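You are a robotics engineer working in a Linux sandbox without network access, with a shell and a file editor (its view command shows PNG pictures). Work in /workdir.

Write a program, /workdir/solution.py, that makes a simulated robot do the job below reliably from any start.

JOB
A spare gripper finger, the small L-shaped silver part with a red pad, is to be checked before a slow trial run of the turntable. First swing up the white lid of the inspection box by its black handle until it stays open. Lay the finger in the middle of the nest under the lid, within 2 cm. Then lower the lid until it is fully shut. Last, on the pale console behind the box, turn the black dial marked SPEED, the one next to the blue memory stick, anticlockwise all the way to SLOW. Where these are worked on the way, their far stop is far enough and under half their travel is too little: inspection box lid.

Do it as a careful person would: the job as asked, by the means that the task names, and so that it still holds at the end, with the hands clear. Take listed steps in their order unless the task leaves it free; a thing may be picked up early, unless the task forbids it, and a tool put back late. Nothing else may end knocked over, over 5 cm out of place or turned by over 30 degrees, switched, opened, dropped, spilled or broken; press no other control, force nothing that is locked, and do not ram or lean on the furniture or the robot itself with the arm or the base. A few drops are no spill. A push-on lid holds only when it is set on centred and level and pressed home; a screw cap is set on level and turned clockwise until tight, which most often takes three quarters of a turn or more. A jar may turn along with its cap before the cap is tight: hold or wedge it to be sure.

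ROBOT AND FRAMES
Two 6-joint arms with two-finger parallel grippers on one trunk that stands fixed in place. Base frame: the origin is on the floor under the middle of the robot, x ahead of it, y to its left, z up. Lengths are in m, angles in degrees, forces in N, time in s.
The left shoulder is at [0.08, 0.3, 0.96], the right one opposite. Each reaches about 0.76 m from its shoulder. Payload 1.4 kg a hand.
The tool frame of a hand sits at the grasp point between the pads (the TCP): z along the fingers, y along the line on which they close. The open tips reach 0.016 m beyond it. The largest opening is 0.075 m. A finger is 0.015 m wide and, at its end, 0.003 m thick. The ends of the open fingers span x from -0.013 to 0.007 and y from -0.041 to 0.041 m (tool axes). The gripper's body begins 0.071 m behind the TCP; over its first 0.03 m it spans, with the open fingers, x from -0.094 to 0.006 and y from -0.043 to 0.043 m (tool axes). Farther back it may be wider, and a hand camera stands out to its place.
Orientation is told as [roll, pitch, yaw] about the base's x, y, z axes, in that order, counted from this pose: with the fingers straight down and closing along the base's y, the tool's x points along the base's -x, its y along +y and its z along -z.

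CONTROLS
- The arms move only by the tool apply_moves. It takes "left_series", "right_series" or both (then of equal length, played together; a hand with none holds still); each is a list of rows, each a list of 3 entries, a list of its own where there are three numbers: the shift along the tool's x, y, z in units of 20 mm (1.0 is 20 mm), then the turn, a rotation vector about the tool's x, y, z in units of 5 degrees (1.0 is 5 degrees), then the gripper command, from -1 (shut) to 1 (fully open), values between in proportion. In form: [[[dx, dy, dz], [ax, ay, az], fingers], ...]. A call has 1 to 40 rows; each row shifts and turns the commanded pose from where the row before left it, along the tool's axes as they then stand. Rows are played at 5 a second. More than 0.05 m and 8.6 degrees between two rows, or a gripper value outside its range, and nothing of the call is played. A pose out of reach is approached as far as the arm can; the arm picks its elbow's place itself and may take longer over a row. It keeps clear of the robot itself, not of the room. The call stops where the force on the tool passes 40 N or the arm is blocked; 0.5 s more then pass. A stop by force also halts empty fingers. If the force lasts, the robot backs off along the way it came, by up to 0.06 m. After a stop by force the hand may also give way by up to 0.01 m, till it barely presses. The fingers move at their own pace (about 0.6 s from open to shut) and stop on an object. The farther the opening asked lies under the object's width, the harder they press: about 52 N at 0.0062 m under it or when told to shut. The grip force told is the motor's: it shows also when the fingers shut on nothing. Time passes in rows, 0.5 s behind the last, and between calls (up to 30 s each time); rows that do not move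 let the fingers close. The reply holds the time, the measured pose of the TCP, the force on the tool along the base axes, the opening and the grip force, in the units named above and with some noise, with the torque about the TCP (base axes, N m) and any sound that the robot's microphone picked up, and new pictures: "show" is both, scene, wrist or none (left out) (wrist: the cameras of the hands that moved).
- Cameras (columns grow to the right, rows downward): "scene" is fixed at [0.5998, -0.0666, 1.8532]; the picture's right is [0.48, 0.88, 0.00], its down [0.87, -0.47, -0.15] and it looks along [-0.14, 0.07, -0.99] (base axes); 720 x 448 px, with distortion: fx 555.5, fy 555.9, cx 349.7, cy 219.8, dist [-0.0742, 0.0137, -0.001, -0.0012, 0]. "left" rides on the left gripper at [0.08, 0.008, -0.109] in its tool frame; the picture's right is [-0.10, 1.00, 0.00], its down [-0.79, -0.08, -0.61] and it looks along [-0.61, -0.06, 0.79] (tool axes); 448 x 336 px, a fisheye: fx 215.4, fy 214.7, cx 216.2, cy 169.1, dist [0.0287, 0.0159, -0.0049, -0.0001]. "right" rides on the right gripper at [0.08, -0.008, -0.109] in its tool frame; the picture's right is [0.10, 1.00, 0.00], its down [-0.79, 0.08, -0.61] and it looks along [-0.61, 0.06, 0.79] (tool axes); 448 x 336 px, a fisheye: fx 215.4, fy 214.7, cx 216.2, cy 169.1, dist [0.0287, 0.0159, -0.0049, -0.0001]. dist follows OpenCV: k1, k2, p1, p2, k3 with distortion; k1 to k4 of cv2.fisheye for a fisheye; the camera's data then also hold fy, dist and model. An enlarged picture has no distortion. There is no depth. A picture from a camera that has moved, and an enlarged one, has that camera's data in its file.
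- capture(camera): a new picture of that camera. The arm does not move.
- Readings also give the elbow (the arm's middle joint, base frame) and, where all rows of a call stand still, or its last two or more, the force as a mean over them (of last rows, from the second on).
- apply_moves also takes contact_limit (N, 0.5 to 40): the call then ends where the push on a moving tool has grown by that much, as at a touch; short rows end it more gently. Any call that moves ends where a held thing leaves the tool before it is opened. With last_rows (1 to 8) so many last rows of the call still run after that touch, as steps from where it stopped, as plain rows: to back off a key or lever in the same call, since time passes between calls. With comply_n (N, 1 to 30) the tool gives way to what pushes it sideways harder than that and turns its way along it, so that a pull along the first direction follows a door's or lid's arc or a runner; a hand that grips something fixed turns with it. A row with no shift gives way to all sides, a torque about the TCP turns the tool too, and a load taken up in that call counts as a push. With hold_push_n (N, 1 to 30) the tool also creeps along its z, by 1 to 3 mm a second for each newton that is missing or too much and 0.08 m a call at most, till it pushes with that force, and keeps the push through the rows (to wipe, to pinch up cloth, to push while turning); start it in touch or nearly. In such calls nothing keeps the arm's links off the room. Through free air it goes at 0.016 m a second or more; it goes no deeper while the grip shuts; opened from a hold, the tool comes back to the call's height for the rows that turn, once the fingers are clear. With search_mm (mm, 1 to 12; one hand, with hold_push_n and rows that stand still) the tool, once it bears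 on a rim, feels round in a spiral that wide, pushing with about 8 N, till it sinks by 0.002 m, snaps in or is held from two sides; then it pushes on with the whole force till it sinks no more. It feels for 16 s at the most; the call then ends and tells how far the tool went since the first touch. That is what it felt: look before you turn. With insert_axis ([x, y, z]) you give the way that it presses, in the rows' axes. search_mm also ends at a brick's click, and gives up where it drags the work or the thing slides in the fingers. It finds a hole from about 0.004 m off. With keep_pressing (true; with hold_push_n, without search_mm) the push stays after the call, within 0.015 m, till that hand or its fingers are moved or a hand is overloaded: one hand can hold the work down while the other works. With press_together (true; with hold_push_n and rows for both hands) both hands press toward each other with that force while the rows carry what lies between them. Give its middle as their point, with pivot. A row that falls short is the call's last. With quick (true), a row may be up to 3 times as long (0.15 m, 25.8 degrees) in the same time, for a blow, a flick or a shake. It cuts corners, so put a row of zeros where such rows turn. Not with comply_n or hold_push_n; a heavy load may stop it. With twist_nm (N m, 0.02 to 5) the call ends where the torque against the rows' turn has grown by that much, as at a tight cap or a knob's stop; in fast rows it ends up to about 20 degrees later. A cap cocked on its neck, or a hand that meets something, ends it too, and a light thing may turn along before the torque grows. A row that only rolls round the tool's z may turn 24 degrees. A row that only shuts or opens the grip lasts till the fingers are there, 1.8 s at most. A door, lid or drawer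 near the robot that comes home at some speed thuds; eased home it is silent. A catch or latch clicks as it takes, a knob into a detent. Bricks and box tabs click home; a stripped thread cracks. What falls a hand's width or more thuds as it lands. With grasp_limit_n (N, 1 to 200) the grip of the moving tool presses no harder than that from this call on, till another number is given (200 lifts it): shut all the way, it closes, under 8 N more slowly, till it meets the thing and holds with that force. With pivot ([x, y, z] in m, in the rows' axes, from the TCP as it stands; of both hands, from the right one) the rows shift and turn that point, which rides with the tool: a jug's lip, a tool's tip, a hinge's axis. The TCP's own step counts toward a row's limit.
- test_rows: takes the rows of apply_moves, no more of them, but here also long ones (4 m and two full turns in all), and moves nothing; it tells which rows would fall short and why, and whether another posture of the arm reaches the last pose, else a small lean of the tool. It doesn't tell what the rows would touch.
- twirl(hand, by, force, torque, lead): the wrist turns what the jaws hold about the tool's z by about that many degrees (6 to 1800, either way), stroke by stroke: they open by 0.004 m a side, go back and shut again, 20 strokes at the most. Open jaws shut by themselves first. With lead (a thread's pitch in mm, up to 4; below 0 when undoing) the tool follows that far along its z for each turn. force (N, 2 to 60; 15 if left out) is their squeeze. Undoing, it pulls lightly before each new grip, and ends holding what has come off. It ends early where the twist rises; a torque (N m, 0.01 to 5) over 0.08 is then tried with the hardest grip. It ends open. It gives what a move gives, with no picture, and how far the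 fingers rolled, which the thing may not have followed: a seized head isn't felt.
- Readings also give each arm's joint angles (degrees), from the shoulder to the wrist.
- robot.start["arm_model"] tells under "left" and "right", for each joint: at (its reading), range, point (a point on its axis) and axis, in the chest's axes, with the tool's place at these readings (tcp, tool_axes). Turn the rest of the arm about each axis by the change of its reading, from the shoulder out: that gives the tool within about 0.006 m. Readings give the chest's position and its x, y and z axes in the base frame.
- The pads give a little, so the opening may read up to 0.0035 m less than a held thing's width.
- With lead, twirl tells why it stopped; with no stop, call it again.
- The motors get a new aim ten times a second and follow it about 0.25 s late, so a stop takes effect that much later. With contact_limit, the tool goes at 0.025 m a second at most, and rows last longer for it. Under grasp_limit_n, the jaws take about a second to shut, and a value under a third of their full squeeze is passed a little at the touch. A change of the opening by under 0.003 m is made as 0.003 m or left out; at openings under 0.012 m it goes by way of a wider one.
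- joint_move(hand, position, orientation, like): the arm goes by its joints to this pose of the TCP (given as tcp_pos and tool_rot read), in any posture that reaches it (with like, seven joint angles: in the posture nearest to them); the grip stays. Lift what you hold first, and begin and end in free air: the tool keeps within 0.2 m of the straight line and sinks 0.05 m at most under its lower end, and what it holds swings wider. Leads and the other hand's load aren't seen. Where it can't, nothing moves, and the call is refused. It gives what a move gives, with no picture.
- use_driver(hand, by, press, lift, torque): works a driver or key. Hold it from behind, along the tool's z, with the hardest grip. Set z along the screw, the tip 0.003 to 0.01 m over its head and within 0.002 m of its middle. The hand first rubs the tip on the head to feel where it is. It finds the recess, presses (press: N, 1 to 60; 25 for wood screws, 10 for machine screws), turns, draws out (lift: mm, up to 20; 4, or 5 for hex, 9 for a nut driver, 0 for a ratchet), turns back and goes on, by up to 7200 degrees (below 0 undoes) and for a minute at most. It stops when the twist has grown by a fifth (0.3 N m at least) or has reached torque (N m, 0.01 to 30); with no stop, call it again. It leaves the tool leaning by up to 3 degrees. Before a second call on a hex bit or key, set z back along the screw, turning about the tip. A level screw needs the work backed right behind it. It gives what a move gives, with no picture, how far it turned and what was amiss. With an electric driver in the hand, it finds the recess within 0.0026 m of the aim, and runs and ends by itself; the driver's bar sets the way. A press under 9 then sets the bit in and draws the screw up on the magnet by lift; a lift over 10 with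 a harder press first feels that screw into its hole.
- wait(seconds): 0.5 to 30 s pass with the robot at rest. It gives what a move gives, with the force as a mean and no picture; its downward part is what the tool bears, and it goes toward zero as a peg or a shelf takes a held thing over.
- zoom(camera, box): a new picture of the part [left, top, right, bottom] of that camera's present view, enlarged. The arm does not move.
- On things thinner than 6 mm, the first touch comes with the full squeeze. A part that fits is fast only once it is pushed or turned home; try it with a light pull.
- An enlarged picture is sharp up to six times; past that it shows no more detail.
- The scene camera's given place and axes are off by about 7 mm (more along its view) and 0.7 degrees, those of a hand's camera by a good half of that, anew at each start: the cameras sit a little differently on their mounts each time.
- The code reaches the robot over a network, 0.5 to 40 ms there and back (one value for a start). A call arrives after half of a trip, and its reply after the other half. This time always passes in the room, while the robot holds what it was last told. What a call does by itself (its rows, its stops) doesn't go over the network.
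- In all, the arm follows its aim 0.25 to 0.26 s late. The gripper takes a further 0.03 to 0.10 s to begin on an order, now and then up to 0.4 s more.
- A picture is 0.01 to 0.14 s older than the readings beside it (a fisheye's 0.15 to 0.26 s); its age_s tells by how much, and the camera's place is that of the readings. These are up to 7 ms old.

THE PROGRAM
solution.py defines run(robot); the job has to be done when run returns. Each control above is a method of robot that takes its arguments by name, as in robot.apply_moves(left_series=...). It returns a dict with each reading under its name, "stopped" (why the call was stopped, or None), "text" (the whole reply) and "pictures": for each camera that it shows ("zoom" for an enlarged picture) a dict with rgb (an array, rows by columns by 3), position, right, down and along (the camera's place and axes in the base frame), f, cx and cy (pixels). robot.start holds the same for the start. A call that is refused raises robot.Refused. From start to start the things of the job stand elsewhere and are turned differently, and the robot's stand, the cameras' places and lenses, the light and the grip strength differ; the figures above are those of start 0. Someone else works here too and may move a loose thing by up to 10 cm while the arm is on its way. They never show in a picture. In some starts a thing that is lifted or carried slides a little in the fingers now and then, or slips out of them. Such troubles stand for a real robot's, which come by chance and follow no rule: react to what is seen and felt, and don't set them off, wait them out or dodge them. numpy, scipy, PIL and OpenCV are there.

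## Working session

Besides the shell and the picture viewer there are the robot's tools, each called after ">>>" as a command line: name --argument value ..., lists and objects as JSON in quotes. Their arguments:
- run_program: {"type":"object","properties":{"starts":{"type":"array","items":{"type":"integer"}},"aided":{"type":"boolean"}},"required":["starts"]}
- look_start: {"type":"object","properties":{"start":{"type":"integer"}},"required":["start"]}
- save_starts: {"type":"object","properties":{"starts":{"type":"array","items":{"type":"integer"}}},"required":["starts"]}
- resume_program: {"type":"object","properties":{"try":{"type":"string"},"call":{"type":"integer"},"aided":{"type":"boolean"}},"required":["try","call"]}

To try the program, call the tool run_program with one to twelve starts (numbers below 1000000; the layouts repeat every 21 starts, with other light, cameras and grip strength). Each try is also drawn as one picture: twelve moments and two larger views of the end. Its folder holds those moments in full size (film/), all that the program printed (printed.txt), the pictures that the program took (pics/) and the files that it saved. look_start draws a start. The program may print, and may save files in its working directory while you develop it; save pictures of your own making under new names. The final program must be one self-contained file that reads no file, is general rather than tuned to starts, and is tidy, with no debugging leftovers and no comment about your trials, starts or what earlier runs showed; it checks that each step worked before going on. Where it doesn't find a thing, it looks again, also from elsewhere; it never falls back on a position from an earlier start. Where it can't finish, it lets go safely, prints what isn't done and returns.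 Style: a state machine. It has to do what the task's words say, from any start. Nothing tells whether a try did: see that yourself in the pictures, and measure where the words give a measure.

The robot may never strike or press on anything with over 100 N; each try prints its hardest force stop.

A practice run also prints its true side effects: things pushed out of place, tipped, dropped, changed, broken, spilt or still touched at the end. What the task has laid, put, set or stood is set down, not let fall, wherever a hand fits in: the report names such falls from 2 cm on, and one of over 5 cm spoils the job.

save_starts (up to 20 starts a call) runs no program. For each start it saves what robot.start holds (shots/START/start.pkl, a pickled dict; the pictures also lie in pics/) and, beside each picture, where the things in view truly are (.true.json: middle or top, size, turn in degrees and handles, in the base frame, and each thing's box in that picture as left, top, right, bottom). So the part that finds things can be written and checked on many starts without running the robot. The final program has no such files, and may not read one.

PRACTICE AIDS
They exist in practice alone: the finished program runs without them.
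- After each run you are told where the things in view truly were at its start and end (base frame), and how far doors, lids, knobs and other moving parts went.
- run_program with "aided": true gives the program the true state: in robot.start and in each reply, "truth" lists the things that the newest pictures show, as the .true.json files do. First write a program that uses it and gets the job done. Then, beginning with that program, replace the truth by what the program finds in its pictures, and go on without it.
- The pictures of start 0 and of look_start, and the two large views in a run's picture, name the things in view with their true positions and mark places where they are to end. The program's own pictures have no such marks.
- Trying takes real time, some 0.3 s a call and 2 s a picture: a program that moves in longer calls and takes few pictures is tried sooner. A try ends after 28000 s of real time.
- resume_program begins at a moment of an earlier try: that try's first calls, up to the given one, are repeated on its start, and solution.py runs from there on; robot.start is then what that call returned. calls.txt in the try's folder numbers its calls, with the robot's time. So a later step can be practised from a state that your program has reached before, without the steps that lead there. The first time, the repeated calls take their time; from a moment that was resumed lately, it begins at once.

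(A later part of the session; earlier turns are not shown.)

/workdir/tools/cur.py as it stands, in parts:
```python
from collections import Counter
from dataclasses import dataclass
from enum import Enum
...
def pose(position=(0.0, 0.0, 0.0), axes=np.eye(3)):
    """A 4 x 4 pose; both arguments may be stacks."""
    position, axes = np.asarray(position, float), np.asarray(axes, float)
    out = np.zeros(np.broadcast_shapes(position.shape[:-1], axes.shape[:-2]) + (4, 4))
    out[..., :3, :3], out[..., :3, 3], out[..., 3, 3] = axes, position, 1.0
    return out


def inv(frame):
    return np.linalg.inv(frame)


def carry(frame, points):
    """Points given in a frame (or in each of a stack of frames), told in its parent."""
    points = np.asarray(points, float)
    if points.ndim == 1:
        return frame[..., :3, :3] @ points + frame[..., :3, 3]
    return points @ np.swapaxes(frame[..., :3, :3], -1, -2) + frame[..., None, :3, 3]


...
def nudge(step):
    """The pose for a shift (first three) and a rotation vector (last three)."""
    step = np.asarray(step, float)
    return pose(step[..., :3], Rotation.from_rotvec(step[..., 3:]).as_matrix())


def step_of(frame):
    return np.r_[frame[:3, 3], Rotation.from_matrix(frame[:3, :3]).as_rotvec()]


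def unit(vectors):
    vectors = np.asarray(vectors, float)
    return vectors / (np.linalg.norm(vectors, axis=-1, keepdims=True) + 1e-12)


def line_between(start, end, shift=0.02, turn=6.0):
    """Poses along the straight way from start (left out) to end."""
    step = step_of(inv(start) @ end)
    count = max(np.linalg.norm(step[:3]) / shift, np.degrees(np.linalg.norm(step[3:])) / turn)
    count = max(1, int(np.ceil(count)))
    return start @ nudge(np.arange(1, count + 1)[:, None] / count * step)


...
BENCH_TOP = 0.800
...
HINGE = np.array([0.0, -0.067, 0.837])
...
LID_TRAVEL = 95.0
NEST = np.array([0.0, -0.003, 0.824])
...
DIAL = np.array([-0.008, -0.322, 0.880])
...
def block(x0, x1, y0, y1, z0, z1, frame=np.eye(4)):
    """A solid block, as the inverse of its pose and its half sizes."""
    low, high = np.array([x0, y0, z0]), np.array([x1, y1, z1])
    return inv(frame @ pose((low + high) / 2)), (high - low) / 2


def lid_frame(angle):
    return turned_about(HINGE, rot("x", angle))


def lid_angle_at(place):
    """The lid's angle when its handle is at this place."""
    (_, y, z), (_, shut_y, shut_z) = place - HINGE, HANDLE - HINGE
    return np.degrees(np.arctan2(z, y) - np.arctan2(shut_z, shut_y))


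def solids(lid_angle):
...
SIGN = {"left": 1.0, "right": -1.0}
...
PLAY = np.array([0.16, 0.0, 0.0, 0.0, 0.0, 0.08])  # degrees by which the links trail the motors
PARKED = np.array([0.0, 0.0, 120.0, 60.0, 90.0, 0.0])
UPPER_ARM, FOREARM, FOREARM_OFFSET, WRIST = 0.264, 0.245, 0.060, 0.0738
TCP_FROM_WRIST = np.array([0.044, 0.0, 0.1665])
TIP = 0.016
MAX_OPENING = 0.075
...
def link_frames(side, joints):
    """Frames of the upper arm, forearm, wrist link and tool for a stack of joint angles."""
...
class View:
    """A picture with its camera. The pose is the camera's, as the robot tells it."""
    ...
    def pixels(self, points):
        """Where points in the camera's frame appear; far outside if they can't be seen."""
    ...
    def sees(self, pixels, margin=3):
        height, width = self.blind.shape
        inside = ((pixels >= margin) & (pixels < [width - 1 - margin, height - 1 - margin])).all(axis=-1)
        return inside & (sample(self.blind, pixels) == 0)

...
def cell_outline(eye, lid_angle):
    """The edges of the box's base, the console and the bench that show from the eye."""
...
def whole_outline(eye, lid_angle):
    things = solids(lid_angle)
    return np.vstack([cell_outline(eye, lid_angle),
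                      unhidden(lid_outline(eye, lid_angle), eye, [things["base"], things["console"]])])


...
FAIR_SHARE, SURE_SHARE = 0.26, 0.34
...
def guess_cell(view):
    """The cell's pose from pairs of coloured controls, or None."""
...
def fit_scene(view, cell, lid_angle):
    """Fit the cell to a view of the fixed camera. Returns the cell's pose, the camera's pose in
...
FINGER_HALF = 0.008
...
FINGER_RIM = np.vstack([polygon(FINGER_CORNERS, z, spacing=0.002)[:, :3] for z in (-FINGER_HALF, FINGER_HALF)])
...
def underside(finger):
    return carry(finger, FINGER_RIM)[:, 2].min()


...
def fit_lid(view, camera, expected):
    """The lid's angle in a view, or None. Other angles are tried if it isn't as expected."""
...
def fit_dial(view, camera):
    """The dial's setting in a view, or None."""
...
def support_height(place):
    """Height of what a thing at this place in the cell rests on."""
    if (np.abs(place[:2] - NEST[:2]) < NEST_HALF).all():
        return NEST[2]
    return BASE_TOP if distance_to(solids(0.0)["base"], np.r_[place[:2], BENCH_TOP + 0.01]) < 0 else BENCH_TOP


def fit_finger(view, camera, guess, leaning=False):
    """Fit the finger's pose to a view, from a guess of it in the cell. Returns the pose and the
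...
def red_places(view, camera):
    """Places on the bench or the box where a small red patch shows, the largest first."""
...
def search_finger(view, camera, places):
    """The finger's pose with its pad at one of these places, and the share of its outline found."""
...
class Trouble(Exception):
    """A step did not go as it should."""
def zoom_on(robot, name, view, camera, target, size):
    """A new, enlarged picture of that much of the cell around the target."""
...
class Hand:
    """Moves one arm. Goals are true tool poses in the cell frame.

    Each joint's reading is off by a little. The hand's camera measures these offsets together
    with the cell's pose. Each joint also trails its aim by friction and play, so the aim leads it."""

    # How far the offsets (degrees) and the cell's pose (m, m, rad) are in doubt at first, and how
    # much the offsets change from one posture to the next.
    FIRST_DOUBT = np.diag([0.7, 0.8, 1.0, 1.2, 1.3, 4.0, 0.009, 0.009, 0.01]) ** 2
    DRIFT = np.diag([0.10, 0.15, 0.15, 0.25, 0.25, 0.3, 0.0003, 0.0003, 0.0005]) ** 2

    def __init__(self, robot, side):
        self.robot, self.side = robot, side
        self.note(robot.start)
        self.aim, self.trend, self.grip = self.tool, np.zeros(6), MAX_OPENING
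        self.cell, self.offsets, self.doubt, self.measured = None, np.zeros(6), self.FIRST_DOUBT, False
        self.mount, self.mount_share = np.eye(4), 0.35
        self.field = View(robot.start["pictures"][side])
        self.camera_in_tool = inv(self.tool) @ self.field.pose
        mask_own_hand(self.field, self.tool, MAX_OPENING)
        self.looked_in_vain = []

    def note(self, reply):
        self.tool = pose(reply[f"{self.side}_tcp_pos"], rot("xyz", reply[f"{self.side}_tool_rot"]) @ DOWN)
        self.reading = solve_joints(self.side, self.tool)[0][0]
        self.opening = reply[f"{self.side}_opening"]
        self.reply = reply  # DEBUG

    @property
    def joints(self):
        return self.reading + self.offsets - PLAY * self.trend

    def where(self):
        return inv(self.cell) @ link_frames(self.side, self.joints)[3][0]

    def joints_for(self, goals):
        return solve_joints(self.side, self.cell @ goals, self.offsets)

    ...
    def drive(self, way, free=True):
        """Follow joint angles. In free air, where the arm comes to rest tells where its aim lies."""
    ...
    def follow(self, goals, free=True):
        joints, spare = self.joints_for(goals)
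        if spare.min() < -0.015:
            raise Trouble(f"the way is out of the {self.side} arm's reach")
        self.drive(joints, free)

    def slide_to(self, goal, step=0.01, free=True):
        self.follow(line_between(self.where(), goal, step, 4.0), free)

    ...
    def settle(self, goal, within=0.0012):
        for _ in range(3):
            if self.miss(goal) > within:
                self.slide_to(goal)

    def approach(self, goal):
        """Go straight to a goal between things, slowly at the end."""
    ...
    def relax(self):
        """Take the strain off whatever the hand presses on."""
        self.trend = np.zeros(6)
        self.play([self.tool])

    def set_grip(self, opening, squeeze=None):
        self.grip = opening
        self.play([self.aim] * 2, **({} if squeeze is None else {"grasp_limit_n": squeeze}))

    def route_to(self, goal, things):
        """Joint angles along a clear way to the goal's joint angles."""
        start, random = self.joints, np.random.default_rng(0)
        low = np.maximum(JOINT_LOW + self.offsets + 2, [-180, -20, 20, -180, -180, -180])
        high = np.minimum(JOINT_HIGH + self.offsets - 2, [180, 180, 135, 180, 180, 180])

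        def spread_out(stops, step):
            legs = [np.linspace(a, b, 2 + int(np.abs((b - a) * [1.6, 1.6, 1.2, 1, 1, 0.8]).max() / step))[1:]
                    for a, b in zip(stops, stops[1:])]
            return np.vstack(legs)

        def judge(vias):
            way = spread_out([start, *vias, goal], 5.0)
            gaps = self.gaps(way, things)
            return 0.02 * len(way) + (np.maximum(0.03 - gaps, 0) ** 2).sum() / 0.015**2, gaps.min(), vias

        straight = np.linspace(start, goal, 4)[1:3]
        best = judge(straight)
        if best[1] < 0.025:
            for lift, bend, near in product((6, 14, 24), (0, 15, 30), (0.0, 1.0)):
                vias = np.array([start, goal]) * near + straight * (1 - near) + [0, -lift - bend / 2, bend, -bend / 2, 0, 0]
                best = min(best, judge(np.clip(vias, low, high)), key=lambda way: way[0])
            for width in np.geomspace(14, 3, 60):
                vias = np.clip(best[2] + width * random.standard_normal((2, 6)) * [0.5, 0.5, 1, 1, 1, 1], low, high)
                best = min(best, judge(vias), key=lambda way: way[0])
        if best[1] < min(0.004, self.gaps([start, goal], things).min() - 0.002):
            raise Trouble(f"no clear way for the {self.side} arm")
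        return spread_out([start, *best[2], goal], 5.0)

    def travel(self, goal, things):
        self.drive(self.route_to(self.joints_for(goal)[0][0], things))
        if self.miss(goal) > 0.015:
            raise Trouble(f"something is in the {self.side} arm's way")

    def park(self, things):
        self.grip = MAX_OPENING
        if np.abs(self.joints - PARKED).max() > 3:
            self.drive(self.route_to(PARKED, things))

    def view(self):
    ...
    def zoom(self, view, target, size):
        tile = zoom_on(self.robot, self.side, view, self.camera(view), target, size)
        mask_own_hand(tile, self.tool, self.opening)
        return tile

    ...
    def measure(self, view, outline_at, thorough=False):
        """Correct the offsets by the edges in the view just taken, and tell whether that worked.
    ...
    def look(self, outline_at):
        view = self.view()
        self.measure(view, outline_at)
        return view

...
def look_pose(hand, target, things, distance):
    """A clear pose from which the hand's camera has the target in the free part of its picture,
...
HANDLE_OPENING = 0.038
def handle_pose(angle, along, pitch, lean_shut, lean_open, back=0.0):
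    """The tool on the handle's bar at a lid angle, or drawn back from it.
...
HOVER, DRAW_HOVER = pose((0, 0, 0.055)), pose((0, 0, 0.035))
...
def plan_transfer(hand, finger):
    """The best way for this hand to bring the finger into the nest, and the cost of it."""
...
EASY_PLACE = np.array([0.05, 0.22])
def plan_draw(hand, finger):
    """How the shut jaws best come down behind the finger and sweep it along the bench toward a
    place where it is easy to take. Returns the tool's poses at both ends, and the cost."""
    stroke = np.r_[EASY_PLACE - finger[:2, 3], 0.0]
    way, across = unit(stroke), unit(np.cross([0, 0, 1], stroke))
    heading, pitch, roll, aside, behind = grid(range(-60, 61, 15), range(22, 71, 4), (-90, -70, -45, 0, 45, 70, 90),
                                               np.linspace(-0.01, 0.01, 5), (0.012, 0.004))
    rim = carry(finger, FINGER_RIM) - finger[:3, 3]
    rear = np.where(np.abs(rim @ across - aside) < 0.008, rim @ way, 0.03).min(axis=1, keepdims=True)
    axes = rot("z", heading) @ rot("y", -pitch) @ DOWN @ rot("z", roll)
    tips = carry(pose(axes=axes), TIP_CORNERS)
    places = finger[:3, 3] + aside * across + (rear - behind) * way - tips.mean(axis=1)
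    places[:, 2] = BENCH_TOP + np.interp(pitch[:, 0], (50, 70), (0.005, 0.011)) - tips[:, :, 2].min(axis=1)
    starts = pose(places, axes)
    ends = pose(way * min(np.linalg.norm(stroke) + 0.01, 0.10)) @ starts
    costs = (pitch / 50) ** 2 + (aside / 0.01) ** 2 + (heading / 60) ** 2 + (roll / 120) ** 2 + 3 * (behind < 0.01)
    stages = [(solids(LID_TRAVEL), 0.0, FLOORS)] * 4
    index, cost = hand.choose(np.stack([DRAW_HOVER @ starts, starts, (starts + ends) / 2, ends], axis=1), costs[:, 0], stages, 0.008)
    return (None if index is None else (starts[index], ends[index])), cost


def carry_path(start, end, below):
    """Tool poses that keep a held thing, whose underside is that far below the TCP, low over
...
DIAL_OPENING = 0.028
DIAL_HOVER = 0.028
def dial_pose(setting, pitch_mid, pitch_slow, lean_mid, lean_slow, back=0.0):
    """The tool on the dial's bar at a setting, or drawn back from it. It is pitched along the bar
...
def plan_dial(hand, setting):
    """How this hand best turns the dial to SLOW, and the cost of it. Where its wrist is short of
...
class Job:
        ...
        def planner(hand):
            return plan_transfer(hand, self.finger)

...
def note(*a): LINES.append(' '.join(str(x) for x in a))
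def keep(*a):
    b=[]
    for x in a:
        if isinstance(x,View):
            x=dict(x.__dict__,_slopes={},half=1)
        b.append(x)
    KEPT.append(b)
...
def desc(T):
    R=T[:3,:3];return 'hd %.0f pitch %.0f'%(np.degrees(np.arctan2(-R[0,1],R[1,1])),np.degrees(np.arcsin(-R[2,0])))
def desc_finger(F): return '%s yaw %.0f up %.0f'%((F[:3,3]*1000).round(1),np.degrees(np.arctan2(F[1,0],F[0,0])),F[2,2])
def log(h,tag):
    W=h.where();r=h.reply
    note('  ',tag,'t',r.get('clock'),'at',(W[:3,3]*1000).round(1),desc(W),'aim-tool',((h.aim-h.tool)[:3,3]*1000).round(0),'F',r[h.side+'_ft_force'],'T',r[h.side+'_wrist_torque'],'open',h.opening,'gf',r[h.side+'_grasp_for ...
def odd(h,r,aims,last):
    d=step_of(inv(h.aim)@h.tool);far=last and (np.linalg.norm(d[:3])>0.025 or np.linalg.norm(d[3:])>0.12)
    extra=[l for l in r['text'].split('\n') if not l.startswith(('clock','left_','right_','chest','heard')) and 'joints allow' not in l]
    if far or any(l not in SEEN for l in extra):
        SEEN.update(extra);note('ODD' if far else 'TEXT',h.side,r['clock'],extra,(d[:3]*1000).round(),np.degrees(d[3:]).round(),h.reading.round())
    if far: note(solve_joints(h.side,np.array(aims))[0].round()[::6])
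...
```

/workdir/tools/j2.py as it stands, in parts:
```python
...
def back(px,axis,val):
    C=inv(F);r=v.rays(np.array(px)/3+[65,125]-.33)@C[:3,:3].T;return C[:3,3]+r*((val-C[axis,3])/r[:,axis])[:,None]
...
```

```bash
cd /workdir && grep -B3 -A2 thud runs/016_start213/log.txt | cut -c1-200; grep -h "plan left" runs/016_*/log.txt | cut -c1-150; python3 - <<'EOF'
p='src/g_plans.py';s=open(p).read()
s=s.replace("np.linspace(-0.01, 0.01, 5), (0.012, 0.004))","np.linspace(-0.01, 0.01, 5), (0.012, 0.005, -0.003))")
s=s.replace("+ 3 * (behind < 0.01)","+ ((0.012 - behind) / 0.005) ** 2")
open(p,'w').write(s)

p='src/f_hand.py';s=open(p).read()
s=s.replace('''        self.cell, self.offsets, self.doubt, self.measured = None, np.zeros(6), self.FIRST_DOUBT, False
''','''        self.cell, self.first_doubt, self.doubt = None, None, None
        self.offsets, self.measured = np.zeros(6), False
''')
s=s.replace('''    # How far the offsets (degrees) and the cell's pose (m, m, rad) are in doubt at first, and how
    # much the offsets change from one posture to the next.
    FIRST_DOUBT = np.diag([0.7, 0.8, 1.0, 1.2, 1.3, 4.0, 0.009, 0.009, 0.01]) ** 2
''','''    # How much the offsets (degrees) and the cell's pose (m, m, rad) seem to change between postures.
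''')
s=s.replace('self.FIRST_DOUBT','self.first_doubt')
s=s.replace('''    @property
    def joints(self):''','''    def learn_cell(self, cell, error):
        """Start from a pose of the cell that is good to about that much (m, and as much in rad)."""
        self.cell = cell
        self.first_doubt = self.doubt = np.diag([0.7, 0.8, 1.0, 1.2, 1.3, 4.0, error, error, error]) ** 2

    @property
    def joints(self):''')
s=s.replace('''    def route_to(self, goal, things):''','''    def back_off(self):
        """Draw the hand back and up, in the plane between its jaws."""
        here = self.where()
        self.slide_to(here @ pose(0.035 * unit([here[2, 0], 0.0, -1.0])))

    def fold(self, joints):
        """Go straight to a posture close to the trunk, without knowing the cell."""
        self.drive(np.linspace(self.joints, joints, 16)[1:])

    def route_to(self, goal, things):''')
open(p,'w').write(s)
EOF
cat > src/h_job.py <<'EOF'
# ---------------------------------------------------------------- the job


class State(Enum):
    SURVEY = "find the inspection box and the console"
    OPEN_LID = "swing the lid open"
    FIND_FINGER = "find the spare finger"
    DRAW_FINGER = "draw the finger within reach"
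    TAKE_FINGER = "pick up the finger"
    LAY_FINGER = "lay the finger in the nest"
    SHUT_LID = "shut the lid"
    TURN_DIAL = "turn the SPEED dial to SLOW"
    CLEAR = "take the hands clear"
    DONE = "done"


SEARCH_PLACES = np.array([(x, y, BENCH_TOP) for x in np.arange(-0.12, 0.30, 0.02) for y in np.arange(-0.04, 0.38, 0.02)])
AWKWARD = 5.0  # cost of a grasp beyond which the finger is first drawn to a better place


class Job:
    """Each state has a method of its name, which checks its own work and returns the next state."""

    def __init__(self, robot):
        self.robot = robot
        self.hands = [Hand(robot, side) for side in SIGN]
        self.scene, self.scene_camera = View(robot.start["pictures"]["scene"]), None
        self.lid, self.finger, self.draws_left = 0.0, None, 4
        self.carrier, self.transfer, self.below = None, None, 0.0

    def things(self):
        things = solids(self.lid)
        if self.finger is not None:
            things["finger"] = block(-0.028, 0.028, -0.015, 0.015, -FINGER_HALF, FINGER_HALF, self.finger)
        return things

    def outline(self, eye):
        return whole_outline(eye, self.lid)

    def fixed_outline(self, eye):
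        return cell_outline(eye, self.lid)

    def park(self, but=None):
        for hand in self.hands:
            if hand is not but:
                hand.park(self.things())

    def best_hand(self, planner):
        """The hand that does a step best. The other one is taken out of its way."""
        hand = min(self.hands, key=lambda hand: planner(hand)[1])
        self.park(but=hand)
        return hand

    def plan(self, hand, planner):
        plan, _ = planner(hand)
        note('  plan', hand.side, _, desc_plan(plan))  # DEBUG
        if plan is None:
            raise Trouble("it is out of reach")
        return plan

    def inspect(self, hand, target, distance, finder, places=3):
        """Bring the hand's camera over the target and measure the hand there, from one place after
        another, until the finder makes something of the view. Returns that, or None."""
        hand.grip = MAX_OPENING
        for _ in range(places):
            goal = look_pose(hand, target, self.things(), distance)
            hand.travel(goal, self.things())
            view = hand.view()
            found = finder(view) if hand.measure(view, self.fixed_outline, thorough=True) else None
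            if found is not None:
                return found
            hand.looked_in_vain.append(goal)
        return None

    def calibrate(self, hand):
        """Measure a hand at the box, where there is most to see, before it works elsewhere."""
        if not hand.measured and self.inspect(hand, HINGE, 0.24, lambda view: view) is None:
            raise Trouble(f"the {hand.side} camera does not make out the box")

    # -------- the cell

    def cell_in_scene(self):
        guess = guess_cell(self.scene)
        cell, camera, share = (None, None, 0.0) if guess is None else fit_scene(self.scene, guess, self.lid)
        note('  scene share %.2f' % share)  # DEBUG
        if share > FAIR_SHARE:
            self.scene_camera = camera
            for hand in self.hands:
                hand.learn_cell(cell, 0.009)
        return share > FAIR_SHARE

    def cell_from_hand(self, hand, heading):
        hand.fold(LOOKOUT + [heading, 0, 0, 0, 0, 0])
        view = hand.view()
        guess = guess_cell(view)
        if guess is not None:
            hand.learn_cell(guess, 0.03)
            if hand.measure(view, self.outline, thorough=True):
                next(other for other in self.hands if other is not hand).learn_cell(hand.cell, 0.02)
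        hand.fold(PARKED)
        return hand.measured

    def survey(self):
        if self.cell_in_scene():
            return State.OPEN_LID
        for hand in self.hands:
            hand.fold(PARKED)
        self.scene = View(self.robot.capture(camera="scene")["pictures"]["scene"])
        if self.cell_in_scene() or any(self.cell_from_hand(hand, heading) for heading in (20, -30) for hand in self.hands):
            return State.OPEN_LID
        raise Trouble("they are nowhere in view")

    # -------- the lid

    def measure_lid(self, hand):
        target = carry(lid_frame(self.lid), [0.0, 0.0, 0.855])
        angle = self.inspect(hand, target, 0.22, lambda view: fit_lid(view, hand.camera(view), self.lid))
        if angle is None:
            raise Trouble("the lid is not in view")
        self.lid = angle

    def swing_lid(self, hand, goal):
        """Take the handle and lead the lid to one end of its travel, ever more slowly."""
        hold = self.plan(hand, plan_handle)
        hand.grip = HANDLE_OPENING
        hand.travel(handle_pose(self.lid, *hold, 0.05), self.things())
        hand.look(self.outline)
        hand.approach(handle_pose(self.lid, *hold))
        log(hand, 'at handle')  # DEBUG
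        hand.set_grip(0.0, 18)
        log(hand, 'handle')  # DEBUG
        if not 0.006 < hand.opening < 0.018:
            raise Trouble("the jaws missed the handle")
        way = np.sign(goal - LID_TRAVEL / 2)
        angles = goal - way * np.r_[np.arange(92, 19, -4), np.arange(17, 8, -2), np.arange(8, 4, -0.5), np.arange(4, -3.1, -0.25)]
        try:
            hand.follow(handle_pose(angles[way * (angles - self.lid) > 0, None], *hold), free=False)
            log(hand, 'swung %.1f' % lid_angle_at(hand.where()[:3, 3]))  # DEBUG
        finally:
            self.lid = float(np.clip(lid_angle_at(hand.where()[:3, 3]), 0, LID_TRAVEL))
        hand.relax()
        hand.set_grip(HANDLE_OPENING)
        hand.slide_to(handle_pose(self.lid, *hold, 0.055))

    def set_lid(self, goal, within):
        hand = self.best_hand(plan_handle)
        self.measure_lid(hand)
        if abs(self.lid - goal) > within:
            self.swing_lid(hand, goal)
            self.measure_lid(hand)
        if abs(self.lid - goal) > within:
            raise Trouble(f"the lid stays at {self.lid:.0f} degrees")

    def open_lid(self):
        self.set_lid(LID_TRAVEL, 9.0)
        return State.FIND_FINGER

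    def shut_lid(self):
        self.set_lid(0.0, 1.5)
        return State.TURN_DIAL

    # -------- the finger

    def search(self, view, camera, zoom, near):
        """Go through enlarged parts of a view, from a likely place outward, for the finger's pose."""
        places = SEARCH_PLACES[np.argsort(np.linalg.norm(SEARCH_PLACES - near, axis=1))]
        places = places[view.sees(view.pixels(carry(inv(camera), places)))]
        while len(places):
            tile = zoom(places[0], 0.21)
            finger, share = search_finger(tile, camera, red_places(tile, camera)[:4])
            keep('tile', tile, camera, finger, share)  # DEBUG
            note('   tile', places[0].round(2), 'share %.2f' % share, None if finger is None else desc_finger(finger))  # DEBUG
            if share > FAIR_SHARE:
                return finger
            places = places[1:][~tile.sees(tile.pixels(carry(inv(camera), places[1:])), 50)]
        return None

    def search_scene(self, near):
        return self.search(self.scene, self.scene_camera, lambda place, size: zoom_on(
            self.robot, "scene", self.scene, self.scene_camera, place, size), near)

    def search_with_hand(self, hand, near):
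        self.calibrate(hand)
        return self.inspect(hand, near, 0.22, lambda view: self.search(
            view, hand.camera(view), lambda place, size: hand.zoom(view, place, size), near), 1)

    def find_finger(self):
        near = np.r_[EASY_PLACE, BENCH_TOP] if self.finger is None else self.finger[:3, 3]
        self.park()
        self.finger = None if self.scene_camera is None else self.search_scene(near)
        for target in (near, (0.0, 0.06, BENCH_TOP), (-0.04, 0.26, BENCH_TOP), (0.16, 0.24, BENCH_TOP)):
            if self.finger is None:
                self.finger = self.search_with_hand(self.hands[0], np.array(target))
        if self.finger is None:
            raise Trouble("it is nowhere in view")
        return State.SHUT_LID if np.linalg.norm(self.finger[:2, 3] - NEST[:2]) < 0.014 else State.TAKE_FINGER

    def hover(self, hand, goal):
        """Go to a pose over the finger and look closely at it. Returns the shift and the turn
        about the vertical that bring what was planned to where it is now seen."""
        hand.travel(goal, self.things())
        view = hand.look(self.outline)
        tile = hand.zoom(view, self.finger[:3, 3], 0.11)
        finger, share = fit_finger(tile, hand.camera(view), self.finger)
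        keep('close', tile, hand.camera(view), finger, share)  # DEBUG
        note('   close share %.2f' % share, desc_finger(finger))  # DEBUG
        if share < FAIR_SHARE:
            raise Trouble("the finger is no longer where it was")
        turn = step_of(finger @ inv(self.finger)) * [0, 0, 0, 0, 0, 1]
        change, self.finger = pose(finger[:3, 3]) @ nudge(turn) @ pose(-self.finger[:3, 3]), finger
        return change

    def draw_finger(self):
        hand = self.best_hand(lambda hand: plan_draw(hand, self.finger))
        self.draws_left -= 1
        start, end = self.plan(hand, lambda hand: plan_draw(hand, self.finger))
        hand.grip = 0.0
        shift = pose((self.hover(hand, DRAW_HOVER @ start) @ start - start)[:3, 3] * [1, 1, 0])
        hand.settle(shift @ DRAW_HOVER @ start)
        start, end = pose((0, 0, -0.004)) @ shift @ np.array([start, end])
        hand.slide_to(start, 0.004, free=False)
        log(hand, 'down')  # DEBUG
        hand.follow(line_between(start, end, 0.004), free=False)
        log(hand, 'drawn')  # DEBUG
        self.finger = end @ inv(start) @ self.finger
        hand.slide_to(DRAW_HOVER @ hand.where())
        return State.FIND_FINGER

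    def take_finger(self):
        hand = self.best_hand(lambda hand: plan_transfer(hand, self.finger))
        self.calibrate(hand)
        transfer, cost = plan_transfer(hand, self.finger)
        note('  plan', hand.side, cost, desc_plan(transfer))  # DEBUG
        if cost > AWKWARD and self.draws_left and support_height(self.finger[:3, 3]) == BENCH_TOP:
            return State.DRAW_FINGER
        if transfer is None:
            raise Trouble("it is out of reach")
        hand.grip = transfer.opening
        transfer.take = self.hover(hand, HOVER @ transfer.take) @ transfer.take
        hand.approach(transfer.take)
        log(hand, 'at finger')  # DEBUG
        hand.set_grip(0.0, 30)
        log(hand, 'gripped')  # DEBUG
        if abs(hand.opening - transfer.width) > 0.005:
            raise Trouble("the jaws missed the finger")
        self.carrier, self.transfer = hand, transfer
        self.below = hand.where()[2, 3] - underside(self.finger)
        return State.LAY_FINGER

    def lay_finger(self):
        hand, transfer = self.carrier, self.transfer
        in_hand = inv(hand.where()) @ self.finger
        lay = transfer.lay @ inv(transfer.take) @ hand.where()
        path = carry_path(hand.where(), lay, self.below)
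        try:
            hand.slide_to(path[0])
            log(hand, 'lifted')  # DEBUG
            hand.follow(path[1:])
            log(hand, 'carried')  # DEBUG
        finally:
            self.finger = hand.where() @ in_hand
        if abs(hand.opening - transfer.width) > 0.007:
            raise Trouble("the finger slipped out of the jaws")
        hand.look(self.outline)
        hand.settle(path[-1])
        hand.slide_to(pose((0, 0, -0.003)) @ lay, 0.004, free=False)
        log(hand, 'down')  # DEBUG
        self.carrier, self.finger = None, lay @ in_hand
        hand.set_grip(min(hand.opening + 0.012, MAX_OPENING))
        hand.slide_to(HOVER @ hand.where())
        return State.FIND_FINGER

    # -------- the dial

    def measure_dial(self, hand):
        setting = self.inspect(hand, DIAL, 0.2, lambda view: fit_dial(hand.zoom(view, DIAL, 0.08), hand.camera(view)))
        if setting is None:
            raise Trouble("the dial is not in view")
        return setting

    def twist_dial(self, hand, setting):
        start, *hold = self.plan(hand, lambda hand: plan_dial(hand, setting))
        hand.grip = DIAL_OPENING
        hand.travel(dial_pose(start, *hold, DIAL_HOVER), self.things())
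        hand.look(self.outline)
        hand.approach(dial_pose(start, *hold))
        log(hand, 'at dial')  # DEBUG
        hand.set_grip(0.0, 15)
        log(hand, 'gripped')  # DEBUG
        if not 0.004 < hand.opening < 0.02:
            raise Trouble("the jaws missed the dial")
        hand.follow(dial_pose(np.linspace(start, -6, 20)[1:, None], *hold), free=False)
        log(hand, 'turned')  # DEBUG
        hand.relax()
        hand.set_grip(DIAL_OPENING)
        hand.slide_to(dial_pose(0, *hold, DIAL_HOVER))

    def turn_dial(self):
        hand = self.best_hand(lambda hand: plan_dial(hand, 50))
        setting = self.measure_dial(hand)
        if setting > 3:
            self.twist_dial(hand, setting)
            setting = self.measure_dial(hand)
        if setting > 3:
            raise Trouble(f"the dial stays {setting:.0f} degrees short of SLOW")
        return State.CLEAR

    # -------- the end

    def clear(self):
        self.park()
        return State.DONE

    def let_go(self):
        """Set down what is carried, open the jaws and draw the hands back."""
        for hand in self.hands:
            if hand.cell is None or hand.is_parked():
                continue
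            if hand is self.carrier and hand.opening > 0.006:
                down = hand.where()
                down[2, 3] = max(map(support_height, carry(self.finger, FINGER_RIM))) + self.below
                with suppress(Trouble):
                    hand.slide_to(down, 0.004, free=False)
            with suppress(Trouble):
                hand.relax()
                if hand.grip == 0:
                    hand.set_grip(min(hand.opening + 0.018, MAX_OPENING))
                hand.back_off()
        self.carrier = None


RETRY = {State.DRAW_FINGER: State.FIND_FINGER, State.TAKE_FINGER: State.FIND_FINGER, State.LAY_FINGER: State.FIND_FINGER}
TASKS = (State.OPEN_LID, State.LAY_FINGER, State.SHUT_LID, State.TURN_DIAL, State.CLEAR)
MOST_FAILURES, MOST_STEPS = 5, 60


def run(robot):
    job, state, failures = Job(robot), State.SURVEY, Counter()
    for _ in range(MOST_STEPS):
        note(state.name, job.hands[0].reply['clock'], job.hands[1].reply['clock'])  # DEBUG
        try:
            state = getattr(job, state.name.lower())()
        except (Trouble, robot.Refused) as trouble:
            print(f"Could not {state.value}: {trouble}.")
            note('TROUBLE', trouble)  # DEBUG
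            job.let_go()
            failures[state] += 1
            if failures[state] == MOST_FAILURES:
                break
            state = RETRY.get(state, state)
        if state is State.DONE:
            return
    job.let_go()
    with suppress(Trouble):
        job.park()
    steps = list(State)
    print("Not done:", "; ".join(task.value for task in TASKS if steps.index(task) >= steps.index(state)))
EOF
python3 - <<'EOF'
p='/workdir/src/a_geom.py';s=open(p).read()
s=s.replace('from dataclasses','from contextlib import suppress\nfrom dataclasses')
open(p,'w').write(s)
p='/workdir/src/c_arm.py';s=open(p).read()
s=s.replace('''PARKED = np.array([0.0, 0.0, 120.0, 60.0, 90.0, 0.0])
''','''PARKED = np.array([0.0, 0.0, 120.0, 60.0, 90.0, 0.0])
LOOKOUT = np.array([0.0, -10.0, 90.0, 75.0, 90.0, 0.0])
''')
open(p,'w').write(s)
p='/workdir/src/f_hand.py';s=open(p).read()
s=s.replace('''    def park(self, things):
        self.grip = MAX_OPENING
        if np.abs(self.joints - PARKED).max() > 3:
            self.drive(self.route_to(PARKED, things))
''','''    def is_parked(self):
        return np.abs(self.reading - PARKED).max() < 3

    def park(self, things):
        self.grip = MAX_OPENING
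        if not self.is_parked():
            self.drive(self.route_to(PARKED + self.offsets, things))
        if not self.is_parked():
            raise Trouble(f"something is in the {self.side} arm's way")
''')
s=s.replace("self.drive(np.linspace(self.joints, joints, 16)[1:])","self.drive(np.linspace(self.joints, joints + self.offsets, 16)[1:])")
open(p,'w').write(s)
p='/workdir/tools/debug.py';s=open(p).read()
s=s.replace("def log(h,tag):","""def desc_plan(p):
    if p is None or isinstance(p,np.ndarray): return p
    if isinstance(p,tuple): return [(T[:3,3].round(3),T[:3,2].round(2)) for T in p]
    return (p.width,p.opening,desc(p.take),desc(p.lay))
def log(h,tag):""")
s=s.replace("""    if far or any(""","""    if 'thud' in r['text']: note('THUD',r['clock'])
    if far or any(""")
open(p,'w').write(s)
EOF
sh tools/build.sh; cd tools; python3 - <<'EOF'
from cur import *
for h in(20,-30): print(link_frames('left',LOOKOUT+[h,0,0,0,0,0])[3][0].round(2))
EOF
```

```text
   handle t 148.2 at [  10.5 -156.3  935.2] hd 0 pitch 14 aim-tool [ 1. -1. -7.] F [-4.9, -1.4, 0.6] T [-0.02, -0.12, -0.24] open 0.0098 gf 31.7 []
   swung 9.2 t 153.8 at [ 10.3  24.2 936.8] hd 0 pitch 55 aim-tool [ -1.   3. -10.] F [-5.3, -5.6, 1.1] T [0.04, -0.07, -0.03] open 0.0099 gf 16.4 []
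   swung 4.8 t 156.1 at [ 10.4  31.1 929.2] hd 0 pitch 57 aim-tool [ -1.   3. -10.] F [-6.2, -6.4, 0.2] T [0.05, -0.05, -0.02] open 0.0099 gf 16.0 []
   swung -1.7 t 162.6 at [ 10.2  41.2 917.7] hd -0 pitch 59 aim-tool [ -1.   4. -13.] F [-7.3, -7.5, 0.7] T [0.23, -0.04, 0.12] open 0.0099 gf 16.1 ['heard: thud']
   let go t 165.3 at [ 10.2  40.8 918.4] hd -0 pitch 60 aim-tool [-1.  2. -1.] F [0.1, 1.0, 0.5] T [-0.01, 0.0, 0.0] open 0.0379 gf 0.1 []
   back t 167.2 at [-10.7  20.7 971.4] hd 0 pitch 58 aim-tool [-0. -2.  5.] F [5.8, 5.2, -1.0] T [0.0, -0.04, -0.02] open 0.0379 gf 0.1 []
  plan left 3.009448589436219 [  0.01  70.   -20.   -75.  ]
  plan left 1.9169034002911745 (0.03, 0.052, 'hd 10 pitch 20', 'hd -80 pitch 20')
  plan left 2.926584820242982 [  0.01  70.     0.   -75.  ]
  plan left 0.2963450973025485 [50.71086323 20.         25.          5.          0.        ]
  plan left 2.1293259574187076 (0.03, 0.052, 'hd 0 pitch 40', 'hd -70 pitch 40')
  plan left 2.0990665462983684 (0.03, 0.052, 'hd 0 pitch 40', 'hd -70 pitch 40')
  plan left 2.3855294104951854 (0.03, 0.052, 'hd 0 pitch 43', 'hd -70 pitch 43')
  plan left 1.9859791934503188 (0.03, 0.052, 'hd 0 pitch 43', 'hd -80 pitch 43')
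  plan left 2.3938487103325055 [ -0.02  85.     0.   -95.  ]
  plan left 4.151728540842814 (0.03, 0.052, 'hd -10 pitch 43', 'hd -60 pitch 43')
  plan left 2.3938487103325103 [ -0.02  85.     0.   -95.  ]
[[-0.85  0.34  0.4   0.31]
 [ 0.31  0.94 -0.14  0.21]
 [-0.42  0.   -0.91  1.09]
 [ 0.    0.    0.    1.  ]]
[[-0.78 -0.5   0.37  0.29]
 [-0.45  0.87  0.21  0.43]
 [-0.42  0.   -0.91  1.09]
 [ 0.    0.    0.    1.  ]]
```

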